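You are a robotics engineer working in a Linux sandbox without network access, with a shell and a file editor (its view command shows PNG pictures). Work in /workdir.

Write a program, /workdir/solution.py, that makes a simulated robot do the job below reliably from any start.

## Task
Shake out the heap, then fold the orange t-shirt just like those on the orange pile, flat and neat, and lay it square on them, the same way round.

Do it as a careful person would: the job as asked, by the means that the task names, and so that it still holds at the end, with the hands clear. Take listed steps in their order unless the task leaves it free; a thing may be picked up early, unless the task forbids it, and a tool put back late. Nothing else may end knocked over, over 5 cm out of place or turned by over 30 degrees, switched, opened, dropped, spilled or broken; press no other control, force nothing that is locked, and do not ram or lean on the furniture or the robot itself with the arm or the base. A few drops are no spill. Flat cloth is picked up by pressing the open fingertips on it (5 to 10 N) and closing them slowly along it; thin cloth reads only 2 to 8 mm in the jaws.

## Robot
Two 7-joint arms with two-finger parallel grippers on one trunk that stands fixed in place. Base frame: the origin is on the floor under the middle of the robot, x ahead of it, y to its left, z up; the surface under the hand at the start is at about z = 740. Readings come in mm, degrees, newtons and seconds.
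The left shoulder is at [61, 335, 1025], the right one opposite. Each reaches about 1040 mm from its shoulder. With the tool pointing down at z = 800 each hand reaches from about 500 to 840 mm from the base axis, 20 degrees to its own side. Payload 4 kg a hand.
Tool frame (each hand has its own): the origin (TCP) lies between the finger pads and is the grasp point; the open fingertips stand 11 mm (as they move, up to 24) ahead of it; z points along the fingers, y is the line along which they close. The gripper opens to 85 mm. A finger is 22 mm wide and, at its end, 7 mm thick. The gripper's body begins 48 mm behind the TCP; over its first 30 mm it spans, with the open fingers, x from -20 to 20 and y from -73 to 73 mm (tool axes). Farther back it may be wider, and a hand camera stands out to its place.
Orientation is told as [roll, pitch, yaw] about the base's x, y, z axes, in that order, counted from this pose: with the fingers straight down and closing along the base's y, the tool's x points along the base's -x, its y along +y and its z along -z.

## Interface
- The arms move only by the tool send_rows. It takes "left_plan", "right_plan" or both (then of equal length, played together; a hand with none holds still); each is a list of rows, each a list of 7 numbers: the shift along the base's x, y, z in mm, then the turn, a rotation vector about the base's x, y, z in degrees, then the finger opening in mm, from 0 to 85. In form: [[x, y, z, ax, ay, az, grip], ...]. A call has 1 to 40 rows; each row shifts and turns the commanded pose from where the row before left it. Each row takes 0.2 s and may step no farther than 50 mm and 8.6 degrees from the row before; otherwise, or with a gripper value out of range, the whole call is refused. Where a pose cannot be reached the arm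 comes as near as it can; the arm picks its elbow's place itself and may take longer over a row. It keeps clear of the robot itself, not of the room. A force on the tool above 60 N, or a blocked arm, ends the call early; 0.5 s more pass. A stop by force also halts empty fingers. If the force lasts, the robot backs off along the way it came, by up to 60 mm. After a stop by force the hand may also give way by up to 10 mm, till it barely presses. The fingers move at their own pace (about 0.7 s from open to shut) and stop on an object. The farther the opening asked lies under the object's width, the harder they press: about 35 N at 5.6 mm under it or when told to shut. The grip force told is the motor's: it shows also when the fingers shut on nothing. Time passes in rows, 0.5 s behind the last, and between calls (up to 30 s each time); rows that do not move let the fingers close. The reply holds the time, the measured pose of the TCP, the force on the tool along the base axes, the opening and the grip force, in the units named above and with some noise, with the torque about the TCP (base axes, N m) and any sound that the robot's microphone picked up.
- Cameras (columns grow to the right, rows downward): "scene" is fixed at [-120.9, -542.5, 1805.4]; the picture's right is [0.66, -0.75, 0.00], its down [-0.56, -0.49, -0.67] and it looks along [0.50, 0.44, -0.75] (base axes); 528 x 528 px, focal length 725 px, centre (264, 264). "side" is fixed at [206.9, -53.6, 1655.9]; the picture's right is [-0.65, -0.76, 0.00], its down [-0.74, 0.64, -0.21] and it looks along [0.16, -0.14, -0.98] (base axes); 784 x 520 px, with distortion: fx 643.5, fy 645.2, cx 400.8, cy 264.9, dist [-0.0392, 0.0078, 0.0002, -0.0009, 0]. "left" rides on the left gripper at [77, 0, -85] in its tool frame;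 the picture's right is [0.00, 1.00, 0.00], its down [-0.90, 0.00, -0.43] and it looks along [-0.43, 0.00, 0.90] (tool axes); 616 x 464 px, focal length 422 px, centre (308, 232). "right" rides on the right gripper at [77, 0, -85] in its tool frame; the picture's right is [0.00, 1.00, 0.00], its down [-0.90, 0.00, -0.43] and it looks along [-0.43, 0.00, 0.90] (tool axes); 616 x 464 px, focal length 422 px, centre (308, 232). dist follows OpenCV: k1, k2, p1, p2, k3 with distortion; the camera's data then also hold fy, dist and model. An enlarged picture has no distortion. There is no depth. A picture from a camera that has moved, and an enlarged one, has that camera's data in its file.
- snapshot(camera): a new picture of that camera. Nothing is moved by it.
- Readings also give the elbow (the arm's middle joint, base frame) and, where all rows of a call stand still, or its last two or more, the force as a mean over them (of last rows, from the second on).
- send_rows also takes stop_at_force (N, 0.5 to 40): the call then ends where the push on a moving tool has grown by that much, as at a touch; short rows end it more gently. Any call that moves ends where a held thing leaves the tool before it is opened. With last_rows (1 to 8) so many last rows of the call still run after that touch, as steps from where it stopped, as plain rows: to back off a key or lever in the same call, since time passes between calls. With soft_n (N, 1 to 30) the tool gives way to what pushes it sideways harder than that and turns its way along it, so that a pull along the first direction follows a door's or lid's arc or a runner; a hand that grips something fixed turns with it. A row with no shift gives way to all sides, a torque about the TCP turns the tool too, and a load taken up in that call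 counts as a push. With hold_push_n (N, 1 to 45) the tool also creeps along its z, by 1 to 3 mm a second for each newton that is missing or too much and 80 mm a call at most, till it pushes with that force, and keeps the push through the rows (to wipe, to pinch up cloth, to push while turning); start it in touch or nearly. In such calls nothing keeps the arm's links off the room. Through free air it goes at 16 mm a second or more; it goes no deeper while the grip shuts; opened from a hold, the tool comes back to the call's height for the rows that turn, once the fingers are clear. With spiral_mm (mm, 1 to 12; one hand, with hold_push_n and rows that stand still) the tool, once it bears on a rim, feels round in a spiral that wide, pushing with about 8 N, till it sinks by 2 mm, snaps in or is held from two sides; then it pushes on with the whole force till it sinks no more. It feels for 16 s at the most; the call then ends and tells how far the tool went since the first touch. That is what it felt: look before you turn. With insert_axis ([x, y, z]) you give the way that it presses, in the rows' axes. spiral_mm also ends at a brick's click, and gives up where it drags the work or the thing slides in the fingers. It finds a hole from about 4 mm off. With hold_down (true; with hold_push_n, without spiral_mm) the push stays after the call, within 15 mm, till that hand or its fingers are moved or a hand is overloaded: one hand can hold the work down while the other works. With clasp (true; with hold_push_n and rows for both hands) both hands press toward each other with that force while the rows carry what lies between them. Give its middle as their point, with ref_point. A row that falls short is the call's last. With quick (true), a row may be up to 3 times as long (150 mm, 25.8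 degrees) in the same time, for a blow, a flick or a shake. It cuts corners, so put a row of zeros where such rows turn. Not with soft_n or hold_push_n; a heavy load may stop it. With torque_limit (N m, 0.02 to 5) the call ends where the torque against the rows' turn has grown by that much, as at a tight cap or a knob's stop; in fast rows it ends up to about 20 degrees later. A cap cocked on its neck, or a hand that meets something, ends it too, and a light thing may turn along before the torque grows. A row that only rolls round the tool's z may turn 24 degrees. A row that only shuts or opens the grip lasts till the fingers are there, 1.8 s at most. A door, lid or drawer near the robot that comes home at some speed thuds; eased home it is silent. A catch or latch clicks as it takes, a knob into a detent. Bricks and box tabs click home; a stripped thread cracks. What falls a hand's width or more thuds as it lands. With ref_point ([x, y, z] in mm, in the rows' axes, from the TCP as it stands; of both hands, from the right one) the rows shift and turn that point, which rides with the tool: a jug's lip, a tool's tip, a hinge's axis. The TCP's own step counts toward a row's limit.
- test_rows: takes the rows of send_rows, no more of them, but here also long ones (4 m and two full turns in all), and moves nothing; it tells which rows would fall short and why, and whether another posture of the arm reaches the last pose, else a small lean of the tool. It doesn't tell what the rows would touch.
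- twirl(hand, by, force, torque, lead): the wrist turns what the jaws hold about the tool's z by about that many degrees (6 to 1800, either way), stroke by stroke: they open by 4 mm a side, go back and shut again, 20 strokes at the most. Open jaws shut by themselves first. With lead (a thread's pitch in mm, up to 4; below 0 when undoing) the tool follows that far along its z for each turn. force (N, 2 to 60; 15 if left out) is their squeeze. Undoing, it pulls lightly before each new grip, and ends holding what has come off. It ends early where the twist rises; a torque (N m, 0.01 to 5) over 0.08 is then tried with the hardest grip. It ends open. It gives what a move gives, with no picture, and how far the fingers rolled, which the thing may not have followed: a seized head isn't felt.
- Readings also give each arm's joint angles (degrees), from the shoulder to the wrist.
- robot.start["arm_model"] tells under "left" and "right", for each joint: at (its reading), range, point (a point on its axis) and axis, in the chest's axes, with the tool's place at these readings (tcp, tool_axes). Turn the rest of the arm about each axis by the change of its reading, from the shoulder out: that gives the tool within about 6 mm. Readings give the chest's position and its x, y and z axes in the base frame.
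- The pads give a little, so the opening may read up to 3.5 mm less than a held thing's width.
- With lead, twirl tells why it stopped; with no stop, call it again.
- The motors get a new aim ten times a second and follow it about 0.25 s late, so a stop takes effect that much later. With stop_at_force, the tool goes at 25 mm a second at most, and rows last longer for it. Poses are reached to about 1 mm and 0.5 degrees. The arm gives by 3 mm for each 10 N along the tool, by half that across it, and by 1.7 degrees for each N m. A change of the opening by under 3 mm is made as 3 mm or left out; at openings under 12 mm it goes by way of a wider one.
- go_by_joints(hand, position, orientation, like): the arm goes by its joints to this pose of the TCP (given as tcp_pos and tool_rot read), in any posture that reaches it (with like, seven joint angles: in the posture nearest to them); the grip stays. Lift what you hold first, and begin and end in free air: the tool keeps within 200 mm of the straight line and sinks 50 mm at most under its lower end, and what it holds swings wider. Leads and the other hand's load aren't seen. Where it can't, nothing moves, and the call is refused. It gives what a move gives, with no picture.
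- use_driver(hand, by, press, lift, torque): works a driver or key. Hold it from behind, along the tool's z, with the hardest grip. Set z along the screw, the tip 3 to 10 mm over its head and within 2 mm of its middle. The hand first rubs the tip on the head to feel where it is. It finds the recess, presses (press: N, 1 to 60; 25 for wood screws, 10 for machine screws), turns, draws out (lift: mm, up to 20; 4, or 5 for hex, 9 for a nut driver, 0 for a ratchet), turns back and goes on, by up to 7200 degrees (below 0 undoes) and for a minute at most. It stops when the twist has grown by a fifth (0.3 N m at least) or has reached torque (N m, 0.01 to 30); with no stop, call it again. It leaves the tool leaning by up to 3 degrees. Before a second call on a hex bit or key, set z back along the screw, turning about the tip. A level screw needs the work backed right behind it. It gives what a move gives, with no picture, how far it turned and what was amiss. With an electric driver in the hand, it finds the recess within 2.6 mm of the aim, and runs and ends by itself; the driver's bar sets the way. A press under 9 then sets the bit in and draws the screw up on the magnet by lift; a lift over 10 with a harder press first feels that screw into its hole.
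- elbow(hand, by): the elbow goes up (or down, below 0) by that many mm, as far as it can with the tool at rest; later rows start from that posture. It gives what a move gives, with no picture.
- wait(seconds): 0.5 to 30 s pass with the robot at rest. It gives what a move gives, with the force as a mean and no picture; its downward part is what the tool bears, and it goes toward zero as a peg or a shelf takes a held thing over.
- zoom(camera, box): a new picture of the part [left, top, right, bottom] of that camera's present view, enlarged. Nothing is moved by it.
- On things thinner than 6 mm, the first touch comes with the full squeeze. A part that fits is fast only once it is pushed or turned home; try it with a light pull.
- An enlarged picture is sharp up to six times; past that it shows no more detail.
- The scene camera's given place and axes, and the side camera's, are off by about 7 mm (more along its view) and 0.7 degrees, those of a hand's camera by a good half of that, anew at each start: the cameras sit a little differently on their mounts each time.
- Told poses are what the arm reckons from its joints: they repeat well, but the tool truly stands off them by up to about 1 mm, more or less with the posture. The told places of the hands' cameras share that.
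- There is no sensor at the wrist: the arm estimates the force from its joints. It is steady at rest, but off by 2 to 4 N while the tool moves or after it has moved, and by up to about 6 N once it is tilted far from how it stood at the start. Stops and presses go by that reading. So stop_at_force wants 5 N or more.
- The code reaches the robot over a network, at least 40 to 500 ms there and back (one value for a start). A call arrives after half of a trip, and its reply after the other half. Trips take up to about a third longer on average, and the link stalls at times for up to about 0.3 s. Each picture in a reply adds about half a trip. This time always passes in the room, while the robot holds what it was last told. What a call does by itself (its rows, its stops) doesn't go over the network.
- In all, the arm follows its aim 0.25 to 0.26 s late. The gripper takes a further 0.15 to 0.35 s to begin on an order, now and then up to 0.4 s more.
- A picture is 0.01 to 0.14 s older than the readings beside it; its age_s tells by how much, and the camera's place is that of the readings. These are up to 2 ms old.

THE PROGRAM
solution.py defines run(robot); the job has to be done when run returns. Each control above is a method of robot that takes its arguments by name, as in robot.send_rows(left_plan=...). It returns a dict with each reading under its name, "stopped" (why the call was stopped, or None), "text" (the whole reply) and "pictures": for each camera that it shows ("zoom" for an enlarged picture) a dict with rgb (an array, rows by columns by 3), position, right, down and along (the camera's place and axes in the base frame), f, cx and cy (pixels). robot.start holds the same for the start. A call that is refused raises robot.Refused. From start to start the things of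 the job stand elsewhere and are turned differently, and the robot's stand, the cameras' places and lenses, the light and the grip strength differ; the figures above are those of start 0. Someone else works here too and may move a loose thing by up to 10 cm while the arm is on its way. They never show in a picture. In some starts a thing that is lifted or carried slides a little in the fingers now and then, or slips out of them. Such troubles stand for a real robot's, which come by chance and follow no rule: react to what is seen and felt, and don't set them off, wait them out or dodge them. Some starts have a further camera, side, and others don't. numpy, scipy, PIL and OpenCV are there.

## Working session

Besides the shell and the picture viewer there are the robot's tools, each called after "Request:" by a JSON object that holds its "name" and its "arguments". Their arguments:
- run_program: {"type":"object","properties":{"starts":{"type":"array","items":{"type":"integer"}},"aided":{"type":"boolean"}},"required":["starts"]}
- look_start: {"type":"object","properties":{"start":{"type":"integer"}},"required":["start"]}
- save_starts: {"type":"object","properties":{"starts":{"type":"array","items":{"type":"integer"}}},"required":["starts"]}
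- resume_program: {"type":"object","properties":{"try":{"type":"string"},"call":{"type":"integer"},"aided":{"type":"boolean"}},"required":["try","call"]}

Start 0 reads:
t: 0.0
left_tcp_pos: [533.6, 103.7, 1010.6]
left_tool_rot: [0.0, 0.0, 0.2]
left_force: [0.0, 0.0, 0.0]
left_wrist_torque: [0.0, 0.0, 0.0]
left_grip_width: 85.3
left_grasp_force: 0.0
left_joint angles: [8.8, 34.6, -30.9, 69.9, 17.2, 80.0, 141.6]
left_elbow: [294.1, 300.0, 1372.9]
right_tcp_pos: [447.5, -308.6, 1040.4]
right_tool_rot: [0.0, 0.0, 0.0]
right_force: [0.0, 0.0, 0.0]
right_wrist_torque: [0.0, 0.0, 0.0]
right_grip_width: 85.3
right_grasp_force: 0.1
right_joint angles: [-48.1, 38.2, -89.4, 92.7, 38.2, 87.5, 136.9]
right_elbow: [222.1, -528.0, 1358.9]
chest position: [0.1, 0.1, 1024.7]
chest axes: [[1.0, 0.0004, 0.0], [-0.0004, 1.0, 0.0], [0.0, 0.0, 1.0]]
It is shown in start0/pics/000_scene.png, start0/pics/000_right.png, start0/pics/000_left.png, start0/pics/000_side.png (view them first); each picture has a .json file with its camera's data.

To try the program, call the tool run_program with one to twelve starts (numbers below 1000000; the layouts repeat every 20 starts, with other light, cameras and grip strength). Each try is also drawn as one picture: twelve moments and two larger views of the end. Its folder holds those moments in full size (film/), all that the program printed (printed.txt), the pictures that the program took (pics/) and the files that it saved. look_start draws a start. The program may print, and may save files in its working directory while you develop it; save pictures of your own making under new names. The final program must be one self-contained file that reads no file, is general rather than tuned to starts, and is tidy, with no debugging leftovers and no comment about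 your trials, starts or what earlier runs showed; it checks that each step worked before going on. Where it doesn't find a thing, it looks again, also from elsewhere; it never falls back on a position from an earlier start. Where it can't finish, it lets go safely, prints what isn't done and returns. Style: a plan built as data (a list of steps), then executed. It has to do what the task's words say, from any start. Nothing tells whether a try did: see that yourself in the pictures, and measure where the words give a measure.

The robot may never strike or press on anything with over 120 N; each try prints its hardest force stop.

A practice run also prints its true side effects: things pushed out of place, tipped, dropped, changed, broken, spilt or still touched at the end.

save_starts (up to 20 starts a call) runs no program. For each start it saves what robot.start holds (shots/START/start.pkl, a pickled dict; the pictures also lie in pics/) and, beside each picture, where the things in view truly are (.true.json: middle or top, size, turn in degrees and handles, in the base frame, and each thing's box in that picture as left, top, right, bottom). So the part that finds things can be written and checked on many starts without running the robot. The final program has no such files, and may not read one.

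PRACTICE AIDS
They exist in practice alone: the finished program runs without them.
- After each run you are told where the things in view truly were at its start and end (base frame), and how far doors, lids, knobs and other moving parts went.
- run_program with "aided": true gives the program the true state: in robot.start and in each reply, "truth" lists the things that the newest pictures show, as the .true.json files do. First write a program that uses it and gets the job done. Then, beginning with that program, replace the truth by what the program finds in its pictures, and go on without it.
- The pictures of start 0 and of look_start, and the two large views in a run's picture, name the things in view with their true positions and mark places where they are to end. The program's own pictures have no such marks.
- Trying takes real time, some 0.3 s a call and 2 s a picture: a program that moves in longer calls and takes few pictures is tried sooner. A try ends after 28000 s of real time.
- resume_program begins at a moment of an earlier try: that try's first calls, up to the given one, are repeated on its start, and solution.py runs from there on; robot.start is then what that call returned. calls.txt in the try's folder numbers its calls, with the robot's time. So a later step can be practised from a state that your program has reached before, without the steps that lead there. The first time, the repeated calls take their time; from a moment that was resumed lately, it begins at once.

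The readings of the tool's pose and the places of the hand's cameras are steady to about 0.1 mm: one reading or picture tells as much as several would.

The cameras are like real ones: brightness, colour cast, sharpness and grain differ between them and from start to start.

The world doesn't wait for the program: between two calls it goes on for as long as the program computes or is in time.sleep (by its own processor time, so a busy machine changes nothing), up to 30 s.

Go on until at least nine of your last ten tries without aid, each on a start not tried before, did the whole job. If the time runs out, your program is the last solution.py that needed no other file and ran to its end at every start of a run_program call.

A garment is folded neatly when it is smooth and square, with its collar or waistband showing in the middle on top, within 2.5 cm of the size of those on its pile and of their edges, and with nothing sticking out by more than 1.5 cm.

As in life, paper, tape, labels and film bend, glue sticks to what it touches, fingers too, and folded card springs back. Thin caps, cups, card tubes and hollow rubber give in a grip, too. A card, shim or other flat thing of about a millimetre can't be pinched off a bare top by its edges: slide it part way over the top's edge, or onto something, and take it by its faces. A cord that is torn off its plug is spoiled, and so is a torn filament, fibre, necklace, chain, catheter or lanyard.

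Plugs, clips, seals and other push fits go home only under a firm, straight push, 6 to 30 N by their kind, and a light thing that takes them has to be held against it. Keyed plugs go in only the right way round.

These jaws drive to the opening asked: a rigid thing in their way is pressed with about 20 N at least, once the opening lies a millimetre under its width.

```bash
cd /workdir; ls -laR . | head -60; nproc; free -g; python3 -c "import numpy, scipy, cv2, PIL; print(numpy.__version__, scipy.__version__, cv2.__version__, PIL.__version__)"; pip list 2>/dev/null
```

```text
.:
total 16
drwxr-xr-x  4 agent agent 4096 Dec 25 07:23 .
drwxr-xr-x 22 root  root  4096 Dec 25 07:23 ..
drwxr-xr-x  2 agent agent 4096 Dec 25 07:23 pics
drwxr-xr-x  3 agent agent 4096 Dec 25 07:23 start0

./pics:
total 8
drwxr-xr-x 2 agent agent 4096 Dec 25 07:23 .
drwxr-xr-x 4 agent agent 4096 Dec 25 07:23 ..

./start0:
total 12
drwxr-xr-x 3 agent agent 4096 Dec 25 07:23 .
drwxr-xr-x 4 agent agent 4096 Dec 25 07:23 ..
drwxr-xr-x 2 agent agent 4096 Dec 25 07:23 pics

./start0/pics:
total 1476
drwxr-xr-x 2 agent agent   4096 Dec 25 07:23 .
drwxr-xr-x 3 agent agent   4096 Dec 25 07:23 ..
-rw-r--r-- 1 agent agent    193 Jan  1  1970 000_left.json
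-rw-r--r-- 1 agent agent 267949 Jan  1  1970 000_left.png
-rw-r--r-- 1 agent agent    194 Jan  1  1970 000_right.json
-rw-r--r-- 1 agent agent 401992 Jan  1  1970 000_right.png
-rw-r--r-- 1 agent agent    198 Jan  1  1970 000_scene.json
-rw-r--r-- 1 agent agent 360271 Jan  1  1970 000_scene.png
-rw-r--r-- 1 agent agent    274 Jan  1  1970 000_side.json
-rw-r--r-- 1 agent agent 450125 Jan  1  1970 000_side.png
2
               total        used        free      shared  buff/cache   available
Mem:               3           0           3           0           0           3
Swap:              0           0           0
2.3.5 1.16.1 4.12.0 12.3.0
```

View /workdir/start0/pics/000_scene.png

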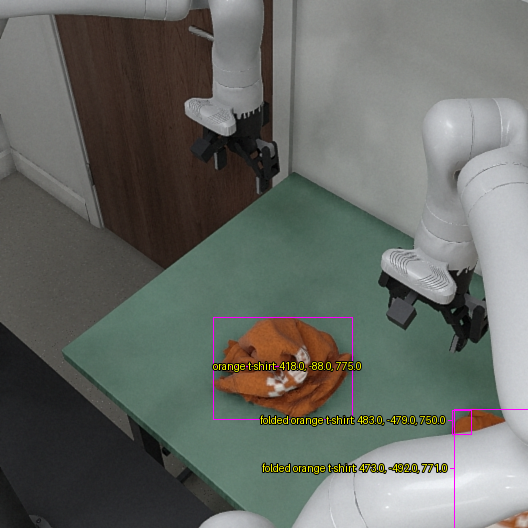

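View /workdir/start0/pics/000_side.png

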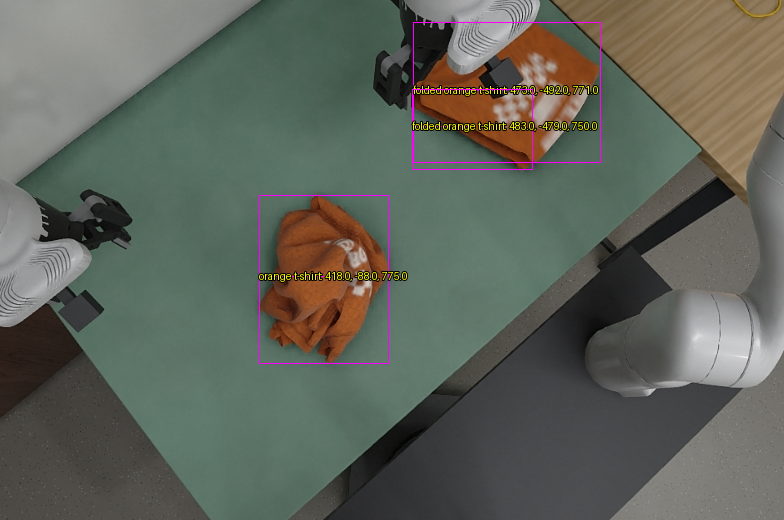

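View /workdir/start0/pics/000_left.png

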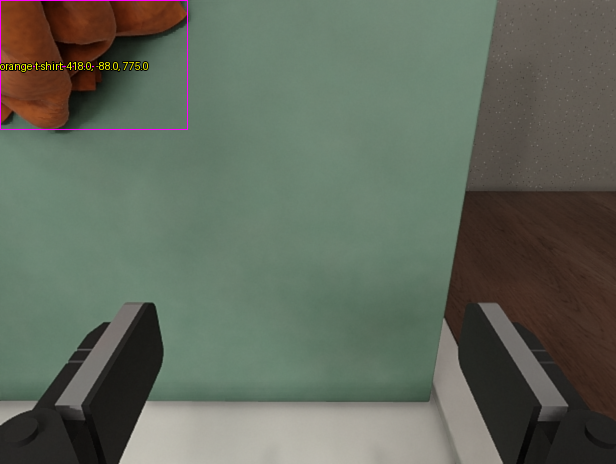

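View /workdir/start0/pics/000_right.png

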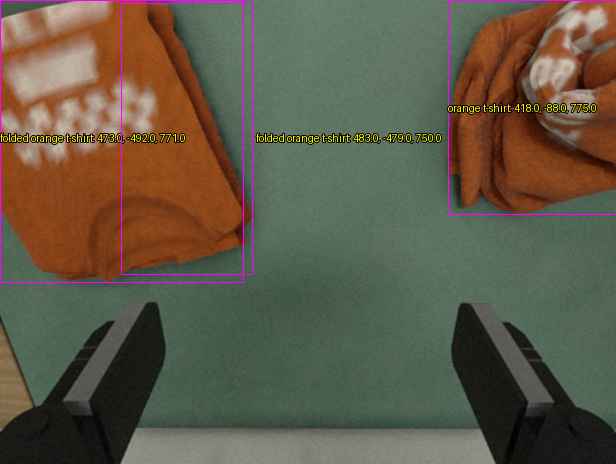

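Request:
{"name": "save_starts", "arguments": {"starts": [0,1,2,3,4,5,6,7,8,9,10,11,12,13,14,15,16,17,18,19]}}

```text
shots/0: start.pkl, pics/000_scene.true.json, pics/000_right.true.json, pics/000_left.true.json, pics/000_side.true.json
shots/1: start.pkl, pics/000_scene.true.json, pics/000_right.true.json, pics/000_left.true.json, pics/000_side.true.json
shots/2: start.pkl, pics/000_scene.true.json, pics/000_right.true.json, pics/000_left.true.json, pics/000_side.true.json
shots/3: start.pkl, pics/000_scene.true.json, pics/000_right.true.json, pics/000_left.true.json, pics/000_side.true.json
shots/4: start.pkl, pics/000_scene.true.json, pics/000_right.true.json, pics/000_left.true.json, pics/000_side.true.json
shots/5: start.pkl, pics/000_scene.true.json, pics/000_right.true.json, pics/000_left.true.json, pics/000_side.true.json
shots/6: start.pkl, pics/000_scene.true.json, pics/000_right.true.json, pics/000_left.true.json, pics/000_side.true.json
shots/7: start.pkl, pics/000_scene.true.json, pics/000_right.true.json, pics/000_left.true.json, pics/000_side.true.json
shots/8: start.pkl, pics/000_scene.true.json, pics/000_right.true.json, pics/000_left.true.json, pics/000_side.true.json
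shots/9: start.pkl, pics/000_scene.true.json, pics/000_right.true.json, pics/000_left.true.json, pics/000_side.true.json
shots/10: start.pkl, pics/000_scene.true.json, pics/000_right.true.json, pics/000_left.true.json, pics/000_side.true.json
shots/11: start.pkl, pics/000_scene.true.json, pics/000_right.true.json, pics/000_left.true.json, pics/000_side.true.json
shots/12: start.pkl, pics/000_scene.true.json, pics/000_right.true.json, pics/000_left.true.json, pics/000_side.true.json
shots/13: start.pkl, pics/000_scene.true.json, pics/000_right.true.json, pics/000_left.true.json, pics/000_side.true.json
shots/14: start.pkl, pics/000_scene.true.json, pics/000_right.true.json, pics/000_left.true.json, pics/000_side.true.json
shots/15: start.pkl, pics/000_scene.true.json, pics/000_right.true.json, pics/000_left.true.json, pics/000_side.true.json
shots/16: start.pkl, pics/000_scene.true.json, pics/000_right.true.json, pics/000_left.true.json, pics/000_side.true.json
shots/17: start.pkl, pics/000_scene.true.json, pics/000_right.true.json, pics/000_left.true.json, pics/000_side.true.json
shots/18: start.pkl, pics/000_scene.true.json, pics/000_right.true.json, pics/000_left.true.json, pics/000_side.true.json
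shots/19: start.pkl, pics/000_scene.true.json, pics/000_right.true.json, pics/000_left.true.json, pics/000_side.true.json
```

```bash
cd /workdir; ls shots shots/0 shots/0/pics; cat shots/0/pics/*.json
```

```text
shots:
0
1
10
11
12
13
14
15
16
17
18
19
2
3
4
5
6
7
8
9

shots/0:
pics
start.pkl

shots/0/pics:
000_left.json
000_left.png
000_left.true.json
000_right.json
000_right.png
000_right.true.json
000_scene.json
000_scene.png
000_scene.true.json
000_side.json
000_side.png
000_side.true.json
{"position": [456.8, 103.6, 1095.2], "right": [-0.0037, 1.0, 0.0001], "down": [0.9036, 0.0032, 0.4284], "along": [0.4284, 0.0017, -0.9036], "f": 422.3, "cx": 308.0, "cy": 232.0, "age_s": 0.079}{"time_s": 0.0, "things": [{"name": "orange t-shirt", "centre": [418.0, -88.0, 775.0], "corners": [[320.0, -22.0, 750.0], [380.0, -173.0, 750.0], [527.0, -155.0, 744.0], [447.0, 12.0, 746.0]], "top_z": 868.0, "own_corners": [[499.0, -92.0, 742.0], [423.0, -111.0, 741.0], [401.0, 10.0, 741.0], [479.0, -161.0, 743.0]], "lies_open": 0.17, "neck": [327.0, -35.0, 741.0], "box": [0, 0, 187, 129]}, {"name": "folded orange t-shirt", "centre": [473.0, -492.0, 771.0], "size": [215.0, 244.0, 21.0], "yaw": -75.0, "tilt": 0, "foot_top_z": [761.0, 781.0]}, {"name": "folded orange t-shirt", "centre": [483.0, -479.0, 750.0], "size": [215.0, 244.0, 21.0], "yaw": -77.0, "tilt": 0, "foot_top_z": [738.0, 762.0]}]}{"position": [370.5, -307.9, 1125.3], "right": [0.0003, 1.0, 0.0002], "down": [0.9037, -0.0003, 0.4284], "along": [0.4284, 0.0001, -0.9037], "f": 422.3, "cx": 308.0, "cy": 232.0, "age_s": 0.093}{"time_s": 0.0, "things": [{"name": "orange t-shirt", "centre": [418.0, -88.0, 775.0], "corners": [[320.0, -22.0, 750.0], [380.0, -173.0, 750.0], [527.0, -155.0, 744.0], [447.0, 12.0, 746.0]], "top_z": 868.0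, "own_corners": [[499.0, -92.0, 742.0], [423.0, -111.0, 741.0], [401.0, 10.0, 741.0], [479.0, -161.0, 743.0]], "lies_open": 0.17, "neck": [327.0, -35.0, 741.0], "box": [448, 0, 616, 214]}, {"name": "folded orange t-shirt", "centre": [473.0, -492.0, 771.0], "size": [215.0, 244.0, 21.0], "yaw": -75.0, "tilt": 0, "foot_top_z": [761.0, 781.0], "box": [0, 0, 243, 282]}, {"name": "folded orange t-shirt", "centre": [483.0, -479.0, 750.0], "size": [215.0, 244.0, 21.0], "yaw": -77.0, "tilt": 0, "foot_top_z": [738.0, 762.0], "box": [121, 3, 252, 274]}]}{"position": [-120.9, -542.5, 1805.4], "right": [0.6574, -0.7535, 0.0], "down": [-0.5624, -0.4906, -0.6656], "along": [0.5016, 0.4376, -0.7463], "f": 725.3, "cx": 264.0, "cy": 264.0, "age_s": 0.079}{"time_s": 0.0, "things": [{"name": "orange t-shirt", "centre": [418.0, -88.0, 775.0], "corners": [[320.0, -22.0, 750.0], [380.0, -173.0, 750.0], [527.0, -155.0, 744.0], [447.0, 12.0, 746.0]], "top_z": 868.0, "own_corners": [[499.0, -92.0, 742.0], [423.0, -111.0, 741.0], [401.0, 10.0, 741.0], [479.0, -161.0, 743.0]], "lies_open": 0.17, "neck": [327.0, -35.0, 741.0], "box": [213, 317, 352, 419]}, {"name": "folded orange t-shirt", "centre": [473.0, -492.0, 771.0], "size": [215.0, 244.0, 21.0], "yaw": -75.0, "tilt": 0, "foot_top_z": [761.0, 781.0], "box": [454, 409, 528, 528]}, {"name": "folded orange t-shirt", "centre": [483.0, -479.0, 750.0], "size": [215.0, 244.0, 21.0], "yaw": -77.0, "tilt": 0, "foot_top_z": [738.0, 762.0], "box": [452, 410, 471, 434]}]}{"position": [206.9, -53.6, 1655.9], "right": [-0.6523, -0.758, 0.0], "down": [-0.7406, 0.6373, -0.213], "along": [0.1614, -0.1389, -0.9771], "f": 643.5, "cx": 400.8, "cy": 264.9, "fy": 645.2, "dist": [-0.0392, 0.0078, 0.0002, -0.0009, 0], "model": "radial", "age_s": 0.086}{"time_s": 0.0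, "things": [{"name": "orange t-shirt", "centre": [418.0, -88.0, 775.0], "corners": [[320.0, -22.0, 750.0], [380.0, -173.0, 750.0], [527.0, -155.0, 744.0], [447.0, 12.0, 746.0]], "top_z": 868.0, "own_corners": [[499.0, -92.0, 742.0], [423.0, -111.0, 741.0], [401.0, 10.0, 741.0], [479.0, -161.0, 743.0]], "lies_open": 0.17, "neck": [327.0, -35.0, 741.0], "box": [259, 195, 388, 363]}, {"name": "folded orange t-shirt", "centre": [473.0, -492.0, 771.0], "size": [215.0, 244.0, 21.0], "yaw": -75.0, "tilt": 0, "foot_top_z": [761.0, 781.0], "box": [413, 22, 600, 162]}, {"name": "folded orange t-shirt", "centre": [483.0, -479.0, 750.0], "size": [215.0, 244.0, 21.0], "yaw": -77.0, "tilt": 0, "foot_top_z": [738.0, 762.0], "box": [412, 89, 532, 169]}]}
```

```bash
cd /workdir; mkdir -p dev; cat > dev/ov.py <<'E'
import pickle, json, numpy as np, cv2
for cam,(w,h) in dict(scene=(400,400),side=(480,320),left=(400,300),right=(400,300)).items():
    ims=[]
    for s in range(20):
        d=pickle.load(open(f'shots/{s}/start.pkl','rb'))
        if cam in d['pictures']:
            im=cv2.resize(d['pictures'][cam]['rgb'][:,:,::-1],(w,h),interpolation=cv2.INTER_AREA)
        else: im=np.zeros((h,w,3),np.uint8)
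        im=np.ascontiguousarray(im)
        cv2.putText(im,str(s),(5,25),0,0.9,(0,255,255),2)
        ims.append(im)
    n=5 if cam!='side' else 4
    cv2.imwrite(f'dev/all_{cam}.jpg',np.vstack([np.hstack(ims[i:i+n]) for i in range(0,20,n)]))
for s in range(20):
    d=pickle.load(open(f'shots/{s}/start.pkl','rb'))
    print(s,list(d['pictures']),d['left_tcp_pos'],d['right_tcp_pos'],d['chest position'], d['pictures']['scene']['position'],d['pictures']['scene']['f'],d['pictures']['scene']['rgb'].shape,d['pictures']['left']['f'],d['pictures']['left']['rgb'].shape)
    for t in json.load(open(f'shots/{s}/pics/000_scene.true.json'))['things']:
        print('    ',{k:v for k,v in t.items() if k not in('box','corners','own_corners')})
d=pickle.load(open(f'shots/0/start.pkl','rb'))
for k,v in d.items():
    if k!='pictures': print(k,v)
E
python3 dev/ov.py
```

```text
0 ['scene', 'right', 'left', 'side'] [533.6, 103.7, 1010.6] [447.5, -308.6, 1040.4] [0.1, 0.1, 1024.7] [-120.9 -542.5 1805.4] 725.3 (528, 528, 3) 422.3 (464, 616, 3)
     {'name': 'orange t-shirt', 'centre': [418.0, -88.0, 775.0], 'top_z': 868.0, 'lies_open': 0.17, 'neck': [327.0, -35.0, 741.0]}
     {'name': 'folded orange t-shirt', 'centre': [473.0, -492.0, 771.0], 'size': [215.0, 244.0, 21.0], 'yaw': -75.0, 'tilt': 0, 'foot_top_z': [761.0, 781.0]}
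     {'name': 'folded orange t-shirt', 'centre': [483.0, -479.0, 750.0], 'size': [215.0, 244.0, 21.0], 'yaw': -77.0, 'tilt': 0, 'foot_top_z': [738.0, 762.0]}
1 ['scene', 'right', 'left', 'side'] [421.9, 183.4, 1083.7] [423.2, -180.1, 1098.0] [-0.1, 0.0, 1024.7] [ 194.9  567.3 1364.6] 725.3 (528, 528, 3) 422.3 (464, 616, 3)
     {'name': 'orange t-shirt', 'centre': [417.0, -16.0, 777.0], 'top_z': 859.0, 'lies_open': 0.16, 'neck': [410.0, -50.0, 797.0]}
     {'name': 'folded orange t-shirt', 'centre': [404.0, -440.0, 771.0], 'size': [215.0, 244.0, 21.0], 'yaw': -77.0, 'tilt': 0, 'foot_top_z': [761.0, 781.0]}
     {'name': 'folded orange t-shirt', 'centre': [415.0, -427.0, 750.0], 'size': [215.0, 244.0, 21.0], 'yaw': -80.0, 'tilt': 0, 'foot_top_z': [738.0, 762.0]}
2 ['scene', 'right', 'left', 'side'] [375.3, 24.6, 1009.3] [485.5, -392.5, 1068.8] [-0.0, -0.1, 1024.8] [ 244.2 -976.  1667.4] 725.3 (528, 528, 3) 422.3 (464, 616, 3)
     {'name': 'orange t-shirt', 'centre': [436.0, -118.0, 775.0], 'top_z': 868.0, 'lies_open': 0.17, 'neck': [527.0, -171.0, 741.0]}
     {'name': 'folded orange t-shirt', 'centre': [376.0, -553.0, 771.0], 'size': [215.0, 244.0, 21.0], 'yaw': -82.0, 'tilt': 0, 'foot_top_z': [761.0, 781.0]}
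     {'name': 'folded orange t-shirt', 'centre': [388.0, -542.0, 750.0], 'size': [215.0, 244.0, 21.0], 'yaw': -85.0, 'tilt': 0, 'foot_top_z': [738.0, 762.0]}
3 ['scene', 'right', 'left', 'side'] [536.6, 85.9, 1016.6] [532.8, -418.9, 1043.6] [0.1, -0.0, 1024.8] [ 310.4 -610.8 1569.9] 651.0 (528, 528, 3) 422.3 (464, 616, 3)
     {'name': 'orange t-shirt', 'centre': [417.0, -116.0, 777.0], 'top_z': 859.0, 'lies_open': 0.16, 'neck': [410.0, -150.0, 797.0]}
     {'name': 'folded orange t-shirt', 'centre': [425.0, -543.0, 771.0], 'size': [215.0, 244.0, 21.0], 'yaw': -69.0, 'tilt': 0, 'foot_top_z': [761.0, 781.0]}
     {'name': 'folded orange t-shirt', 'centre': [433.0, -531.0, 750.0], 'size': [215.0, 244.0, 21.0], 'yaw': -72.0, 'tilt': 0, 'foot_top_z': [738.0, 762.0]}
4 ['scene', 'right', 'left', 'side'] [443.0, 122.5, 1065.6] [425.1, -175.5, 1081.9] [-0.2, 0.0, 1024.9] [ 604.6  299.3 1456.7] 725.3 (528, 528, 3) 422.3 (464, 616, 3)
     {'name': 'orange t-shirt', 'centre': [436.0, -18.0, 775.0], 'top_z': 868.0, 'lies_open': 0.17, 'neck': [527.0, -71.0, 741.0]}
     {'name': 'folded orange t-shirt', 'centre': [513.0, -468.0, 771.0], 'size': [215.0, 244.0, 21.0], 'yaw': -85.0, 'tilt': 0, 'foot_top_z': [761.0, 781.0]}
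     {'name': 'folded orange t-shirt', 'centre': [525.0, -460.0, 750.0], 'size': [215.0, 244.0, 21.0], 'yaw': -87.0, 'tilt': 0, 'foot_top_z': [738.0, 762.0]}
5 ['scene', 'right', 'left', 'side'] [442.5, 125.1, 1055.2] [508.1, -192.8, 1013.5] [-0.0, 0.1, 1024.7] [ 641.4  438.1 1336.4] 725.3 (528, 528, 3) 422.3 (464, 616, 3)
     {'name': 'orange t-shirt', 'centre': [436.0, -18.0, 775.0], 'top_z': 868.0, 'lies_open': 0.17, 'neck': [527.0, -71.0, 741.0]}
     {'name': 'folded orange t-shirt', 'centre': [368.0, -464.0, 771.0], 'size': [215.0, 244.0, 21.0], 'yaw': -80.0, 'tilt': 0, 'foot_top_z': [761.0, 781.0]}
     {'name': 'folded orange t-shirt', 'centre': [379.0, -451.0, 750.0], 'size': [215.0, 244.0, 21.0], 'yaw': -83.0, 'tilt': 0, 'foot_top_z': [738.0, 762.0]}
6 ['scene', 'right', 'left', 'side'] [515.8, 171.3, 1007.1] [419.6, -187.5, 1078.2] [0.1, 0.0, 1024.9] [  93.4 -328.1 1508.3] 725.3 (528, 528, 3) 422.3 (464, 616, 3)
     {'name': 'orange t-shirt', 'centre': [436.0, -18.0, 775.0], 'top_z': 868.0, 'lies_open': 0.17, 'neck': [527.0, -71.0, 741.0]}
     {'name': 'folded orange t-shirt', 'centre': [442.0, -454.0, 771.0], 'size': [215.0, 244.0, 21.0], 'yaw': -99.0, 'tilt': 0, 'foot_top_z': [761.0, 781.0]}
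     {'name': 'folded orange t-shirt', 'centre': [451.0, -458.0, 750.0], 'size': [215.0, 244.0, 21.0], 'yaw': -102.0, 'tilt': 0, 'foot_top_z': [738.0, 762.0]}
7 ['scene', 'right', 'left', 'side'] [449.1, 100.1, 1056.5] [470.3, -272.6, 1093.5] [-0.1, 0.1, 1024.8] [ 352.9 -708.3 1305. ] 725.3 (528, 528, 3) 422.3 (464, 616, 3)
     {'name': 'orange t-shirt', 'centre': [437.0, -40.0, 777.0], 'top_z': 859.0, 'lies_open': 0.17, 'neck': [444.0, -6.0, 797.0]}
     {'name': 'folded orange t-shirt', 'centre': [518.0, -438.0, 771.0], 'size': [215.0, 244.0, 21.0], 'yaw': -102.0, 'tilt': 0, 'foot_top_z': [761.0, 781.0]}
     {'name': 'folded orange t-shirt', 'centre': [528.0, -441.0, 750.0], 'size': [215.0, 244.0, 21.0], 'yaw': -105.0, 'tilt': 0, 'foot_top_z': [738.0, 762.0]}
8 ['scene', 'right', 'left', 'side'] [430.3, 162.3, 1078.4] [485.0, -245.2, 1017.0] [-0.1, 0.0, 1024.7] [ 208.9 -870.1 1598.8] 725.3 (528, 528, 3) 422.3 (464, 616, 3)
     {'name': 'orange t-shirt', 'centre': [417.0, -16.0, 777.0], 'top_z': 859.0, 'lies_open': 0.16, 'neck': [410.0, -50.0, 797.0]}
     {'name': 'folded orange t-shirt', 'centre': [466.0, -461.0, 771.0], 'size': [215.0, 244.0, 21.0], 'yaw': -88.0, 'tilt': 0, 'foot_top_z': [761.0, 781.0]}
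     {'name': 'folded orange t-shirt', 'centre': [475.0, -456.0, 750.0], 'size': [215.0, 244.0, 21.0], 'yaw': -91.0, 'tilt': 0, 'foot_top_z': [738.0, 762.0]}
9 ['scene', 'right', 'left', 'side'] [376.0, 7.6, 1092.9] [432.0, -453.9, 1073.1] [0.1, 0.1, 1024.8] [ 185.8 -656.1 1521.7] 719.6 (528, 528, 3) 422.3 (464, 616, 3)
     {'name': 'orange t-shirt', 'centre': [437.0, -140.0, 777.0], 'top_z': 859.0, 'lies_open': 0.17, 'neck': [444.0, -106.0, 797.0]}
     {'name': 'folded orange t-shirt', 'centre': [441.0, -547.0, 771.0], 'size': [215.0, 244.0, 21.0], 'yaw': -96.0, 'tilt': 0, 'foot_top_z': [761.0, 781.0]}
     {'name': 'folded orange t-shirt', 'centre': [450.0, -549.0, 750.0], 'size': [215.0, 244.0, 21.0], 'yaw': -98.0, 'tilt': 0, 'foot_top_z': [738.0, 762.0]}
10 ['scene', 'right', 'left', 'side'] [498.2, 217.1, 1035.4] [475.6, -261.7, 1033.3] [0.0, 0.1, 1024.9] [  -8.4  423.2 1440.5] 662.9 (528, 528, 3) 422.3 (464, 616, 3)
     {'name': 'orange t-shirt', 'centre': [417.0, -16.0, 777.0], 'top_z': 859.0, 'lies_open': 0.16, 'neck': [410.0, -50.0, 797.0]}
     {'name': 'folded orange t-shirt', 'centre': [380.0, -457.0, 771.0], 'size': [215.0, 244.0, 21.0], 'yaw': -95.0, 'tilt': 0, 'foot_top_z': [761.0, 781.0]}
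     {'name': 'folded orange t-shirt', 'centre': [389.0, -459.0, 750.0], 'size': [215.0, 244.0, 21.0], 'yaw': -98.0, 'tilt': 0, 'foot_top_z': [738.0, 762.0]}
11 ['scene', 'right', 'left', 'side'] [500.4, 212.2, 1043.8] [506.7, -334.0, 1019.3] [0.0, -0.1, 1024.8] [-256.2  725.8 1487.8] 725.3 (528, 528, 3) 422.3 (464, 616, 3)
     {'name': 'orange t-shirt', 'centre': [418.0, -38.0, 775.0], 'top_z': 868.0, 'lies_open': 0.17, 'neck': [327.0, 15.0, 741.0]}
     {'name': 'folded orange t-shirt', 'centre': [498.0, -453.0, 771.0], 'size': [215.0, 244.0, 21.0], 'yaw': -76.0, 'tilt': 0, 'foot_top_z': [761.0, 781.0]}
     {'name': 'folded orange t-shirt', 'centre': [508.0, -440.0, 750.0], 'size': [215.0, 244.0, 21.0], 'yaw': -78.0, 'tilt': 0, 'foot_top_z': [738.0, 762.0]}
12 ['scene', 'right', 'left', 'side'] [503.7, 203.8, 1007.2] [463.7, -283.6, 1019.5] [-0.1, 0.0, 1024.9] [ 215.5  595.1 1317.1] 725.3 (528, 528, 3) 422.3 (464, 616, 3)
     {'name': 'orange t-shirt', 'centre': [418.0, -38.0, 775.0], 'top_z': 868.0, 'lies_open': 0.17, 'neck': [327.0, 15.0, 741.0]}
     {'name': 'folded orange t-shirt', 'centre': [383.0, -469.0, 771.0], 'size': [215.0, 244.0, 21.0], 'yaw': -85.0, 'tilt': 0, 'foot_top_z': [761.0, 781.0]}
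     {'name': 'folded orange t-shirt', 'centre': [395.0, -461.0, 750.0], 'size': [215.0, 244.0, 21.0], 'yaw': -88.0, 'tilt': 0, 'foot_top_z': [738.0, 762.0]}
13 ['scene', 'right', 'left', 'side'] [448.3, 101.3, 1084.4] [492.2, -230.9, 1052.3] [-0.0, 0.0, 1024.7] [ -11.  -449.6 1417.4] 663.0 (528, 528, 3) 422.3 (464, 616, 3)
     {'name': 'orange t-shirt', 'centre': [418.0, -38.0, 775.0], 'top_z': 868.0, 'lies_open': 0.17, 'neck': [327.0, 15.0, 741.0]}
     {'name': 'folded orange t-shirt', 'centre': [443.0, -455.0, 771.0], 'size': [215.0, 244.0, 21.0], 'yaw': -86.0, 'tilt': 0, 'foot_top_z': [761.0, 781.0]}
     {'name': 'folded orange t-shirt', 'centre': [453.0, -449.0, 750.0], 'size': [215.0, 244.0, 21.0], 'yaw': -89.0, 'tilt': 0, 'foot_top_z': [738.0, 762.0]}
14 ['scene', 'right', 'left', 'side'] [452.4, 82.3, 1058.1] [435.8, -324.9, 1112.6] [0.0, 0.0, 1024.8] [ -99.4 -362.6 1499.9] 713.9 (528, 528, 3) 422.3 (464, 616, 3)
     {'name': 'orange t-shirt', 'centre': [417.0, -116.0, 777.0], 'top_z': 859.0, 'lies_open': 0.16, 'neck': [410.0, -150.0, 797.0]}
     {'name': 'folded orange t-shirt', 'centre': [425.0, -556.0, 771.0], 'size': [215.0, 244.0, 21.0], 'yaw': -90.0, 'tilt': 0, 'foot_top_z': [761.0, 781.0]}
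     {'name': 'folded orange t-shirt', 'centre': [433.0, -553.0, 750.0], 'size': [215.0, 244.0, 21.0], 'yaw': -92.0, 'tilt': 0, 'foot_top_z': [738.0, 762.0]}
15 ['scene', 'right', 'left', 'side'] [375.0, 31.3, 1036.5] [441.4, -317.5, 1062.5] [-0.1, -0.0, 1024.7] [-102.2 -474.2 1390.9] 685.3 (528, 528, 3) 422.3 (464, 616, 3)
     {'name': 'orange t-shirt', 'centre': [417.0, -116.0, 777.0], 'top_z': 859.0, 'lies_open': 0.16, 'neck': [410.0, -150.0, 797.0]}
     {'name': 'folded orange t-shirt', 'centre': [490.0, -550.0, 771.0], 'size': [215.0, 244.0, 21.0], 'yaw': -88.0, 'tilt': 0, 'foot_top_z': [761.0, 781.0]}
     {'name': 'folded orange t-shirt', 'centre': [499.0, -545.0, 750.0], 'size': [215.0, 244.0, 21.0], 'yaw': -90.0, 'tilt': 0, 'foot_top_z': [738.0, 762.0]}
16 ['scene', 'right', 'left', 'side'] [512.8, 180.3, 1008.9] [506.9, -195.5, 1044.2] [-0.0, 0.0, 1024.6] [  -7.4 -362.6 1457.8] 693.3 (528, 528, 3) 422.3 (464, 616, 3)
     {'name': 'orange t-shirt', 'centre': [417.0, -16.0, 777.0], 'top_z': 859.0, 'lies_open': 0.16, 'neck': [410.0, -50.0, 797.0]}
     {'name': 'folded orange t-shirt', 'centre': [519.0, -448.0, 771.0], 'size': [215.0, 244.0, 21.0], 'yaw': -76.0, 'tilt': 0, 'foot_top_z': [761.0, 781.0]}
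     {'name': 'folded orange t-shirt', 'centre': [529.0, -435.0, 750.0], 'size': [215.0, 244.0, 21.0], 'yaw': -78.0, 'tilt': 0, 'foot_top_z': [738.0, 762.0]}
17 ['scene', 'right', 'left', 'side'] [503.8, 202.7, 1018.4] [498.9, -214.7, 1007.8] [-0.0, 0.1, 1024.9] [  70.5  332.1 1515.5] 667.9 (528, 528, 3) 422.3 (464, 616, 3)
     {'name': 'orange t-shirt', 'centre': [437.0, -40.0, 777.0], 'top_z': 859.0, 'lies_open': 0.17, 'neck': [444.0, -6.0, 797.0]}
     {'name': 'folded orange t-shirt', 'centre': [399.0, -465.0, 771.0], 'size': [215.0, 244.0, 21.0], 'yaw': -91.0, 'tilt': 0, 'foot_top_z': [761.0, 781.0]}
     {'name': 'folded orange t-shirt', 'centre': [408.0, -462.0, 750.0], 'size': [215.0, 244.0, 21.0], 'yaw': -93.0, 'tilt': 0, 'foot_top_z': [738.0, 762.0]}
     {'name': 'door lever', 'centre': [872.0, 462.0, 1021.0], 'handles': [[794.0, 492.0, 1022.0]], 'moves': 'turns', 'axis': [-1.0, 0.0, 0.0], 'pivot': [852.0, 422.0, 1020.0], 'now': -0.0, 'shut_open': [0.0, 40.0]}
18 ['scene', 'right', 'left', 'side'] [454.7, 66.4, 1111.3] [477.8, -406.7, 1047.8] [-0.0, 0.1, 1025.0] [ 246.9 -784.4 1380.4] 725.3 (528, 528, 3) 422.3 (464, 616, 3)
     {'name': 'orange t-shirt', 'centre': [418.0, -138.0, 775.0], 'top_z': 868.0, 'lies_open': 0.17, 'neck': [327.0, -85.0, 741.0]}
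     {'name': 'folded orange t-shirt', 'centre': [367.0, -577.0, 771.0], 'size': [215.0, 244.0, 21.0], 'yaw': -88.0, 'tilt': 0, 'foot_top_z': [761.0, 781.0]}
     {'name': 'folded orange t-shirt', 'centre': [376.0, -572.0, 750.0], 'size': [215.0, 244.0, 21.0], 'yaw': -91.0, 'tilt': 0, 'foot_top_z': [738.0, 762.0]}
19 ['scene', 'right', 'left', 'side'] [515.2, 173.2, 1012.3] [475.8, -263.3, 1083.7] [0.2, 0.0, 1024.8] [ 321.6 -641.3 1372. ] 725.3 (528, 528, 3) 422.3 (464, 616, 3)
     {'name': 'orange t-shirt', 'centre': [417.0, -16.0, 777.0], 'top_z': 859.0, 'lies_open': 0.16, 'neck': [410.0, -50.0, 797.0]}
     {'name': 'folded orange t-shirt', 'centre': [491.0, -449.0, 771.0], 'size': [215.0, 244.0, 21.0], 'yaw': -98.0, 'tilt': 0, 'foot_top_z': [761.0, 781.0]}
     {'name': 'folded orange t-shirt', 'centre': [500.0, -453.0, 750.0], 'size': [215.0, 244.0, 21.0], 'yaw': -100.0, 'tilt': 0, 'foot_top_z': [738.0, 762.0]}
stopped None
text t: 0.0
left_tcp_pos: [533.6, 103.7, 1010.6]
left_tool_rot: [0.0, 0.0, 0.2]
left_force: [0.0, 0.0, 0.0]
left_wrist_torque: [0.0, 0.0, 0.0]
left_grip_width: 85.3
left_grasp_force: 0.0
left_joint angles: [8.8, 34.6, -30.9, 69.9, 17.2, 80.0, 141.6]
left_elbow: [294.1, 300.0, 1372.9]
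right_tcp_pos: [447.5, -308.6, 1040.4]
right_tool_rot: [0.0, 0.0, 0.0]
right_force: [0.0, 0.0, 0.0]
right_wrist_torque: [0.0, 0.0, 0.0]
right_grip_width: 85.3
right_grasp_force: 0.1
right_joint angles: [-48.1, 38.2, -89.4, 92.7, 38.2, 87.5, 136.9]
right_elbow: [222.1, -528.0, 1358.9]
chest position: [0.1, 0.1, 1024.7]
chest axes: [[1.0, 0.0004, 0.0], [-0.0004, 1.0, 0.0], [0.0, 0.0, 1.0]]
t 0.0
left_tcp_pos [533.6, 103.7, 1010.6]
left_tool_rot [0.0, 0.0, 0.2]
left_force [0.0, 0.0, 0.0]
left_wrist_torque [0.0, 0.0, 0.0]
left_grip_width 85.3
left_grasp_force 0.0
left_joint angles [8.8, 34.6, -30.9, 69.9, 17.2, 80.0, 141.6]
left_elbow [294.1, 300.0, 1372.9]
right_tcp_pos [447.5, -308.6, 1040.4]
right_tool_rot [0.0, 0.0, 0.0]
right_force [0.0, 0.0, 0.0]
right_wrist_torque [0.0, 0.0, 0.0]
right_grip_width 85.3
right_grasp_force 0.1
right_joint angles [-48.1, 38.2, -89.4, 92.7, 38.2, 87.5, 136.9]
right_elbow [222.1, -528.0, 1358.9]
chest position [0.1, 0.1, 1024.7]
chest axes [[1.0, 0.0004, 0.0], [-0.0004, 1.0, 0.0], [0.0, 0.0, 1.0]]
arm_model {'left': {'at': [8.81, 34.56, -30.93, 69.92, 17.21, 79.98, 141.61], 'range': [[-175.0, 175.0], [-126.0, 126.0], [-175.0, 175.0], [2.0, 145.0], [-175.0, 175.0], [-117.0, 117.0], [-175.0, 175.0]], 'point': [[60.0, 330.0, -128.4], [60.8, 335.3, 0.0], [179.7, 323.3, 173.3], [294.1, 300.0, 348.4], [452.0, 168.2, 313.9], [533.9, 103.6, 295.5], [533.7, 103.5, 128.0]], 'axis': [[0.0, 0.0, -1.0], [0.1532, 0.9882, 0.0], [0.5605, -0.0869, 0.8236], [0.5497, 0.7828, -0.2915], [0.7742, -0.6085, -0.1742], [0.6179, 0.7862, -0.0002], [-0.0003, 0.0, -1.0]], 'slides': [False, False, False, False, False, False, False], 'tcp': [533.7, 103.5, -14.0], 'tool_axes': [[-1.0, -0.0039, 0.0003], [-0.0039, 1.0, 0.0], [-0.0003, 0.0, -1.0]]}, 'right': {'at': [-48.05, 38.2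, -89.42, 92.66, 38.23, 87.55, 136.86], 'range': [[-175.0, 175.0], [-126.0, 126.0], [-175.0, 175.0], [2.0, 145.0], [-175.0, 175.0], [-117.0, 117.0], [-175.0, 175.0]], 'point': [[60.0, -330.0, -128.4], [56.0, -333.6, 0.0], [138.2, -434.6, 165.3], [221.9, -527.6, 334.6], [370.6, -381.5, 329.6], [447.7, -309.0, 325.1], [447.5, -308.8, 157.6]], 'axis': [[0.0, 0.0, 1.0], [0.7437, 0.6685, 0.0], [-0.4134, 0.46, -0.7858], [-0.5178, 0.5912, 0.6184], [-0.729, -0.6832, 0.0427], [-0.6838, 0.7297, 0.0002], [0.0001, -0.0002, 1.0]], 'slides': [False, False, False, False, False, False, False], 'tcp': [447.5, -308.8, 15.6], 'tool_axes': [[-1.0, 0.0, 0.0001], [0.0, 1.0, 0.0002], [-0.0001, 0.0002, -1.0]]}}
```

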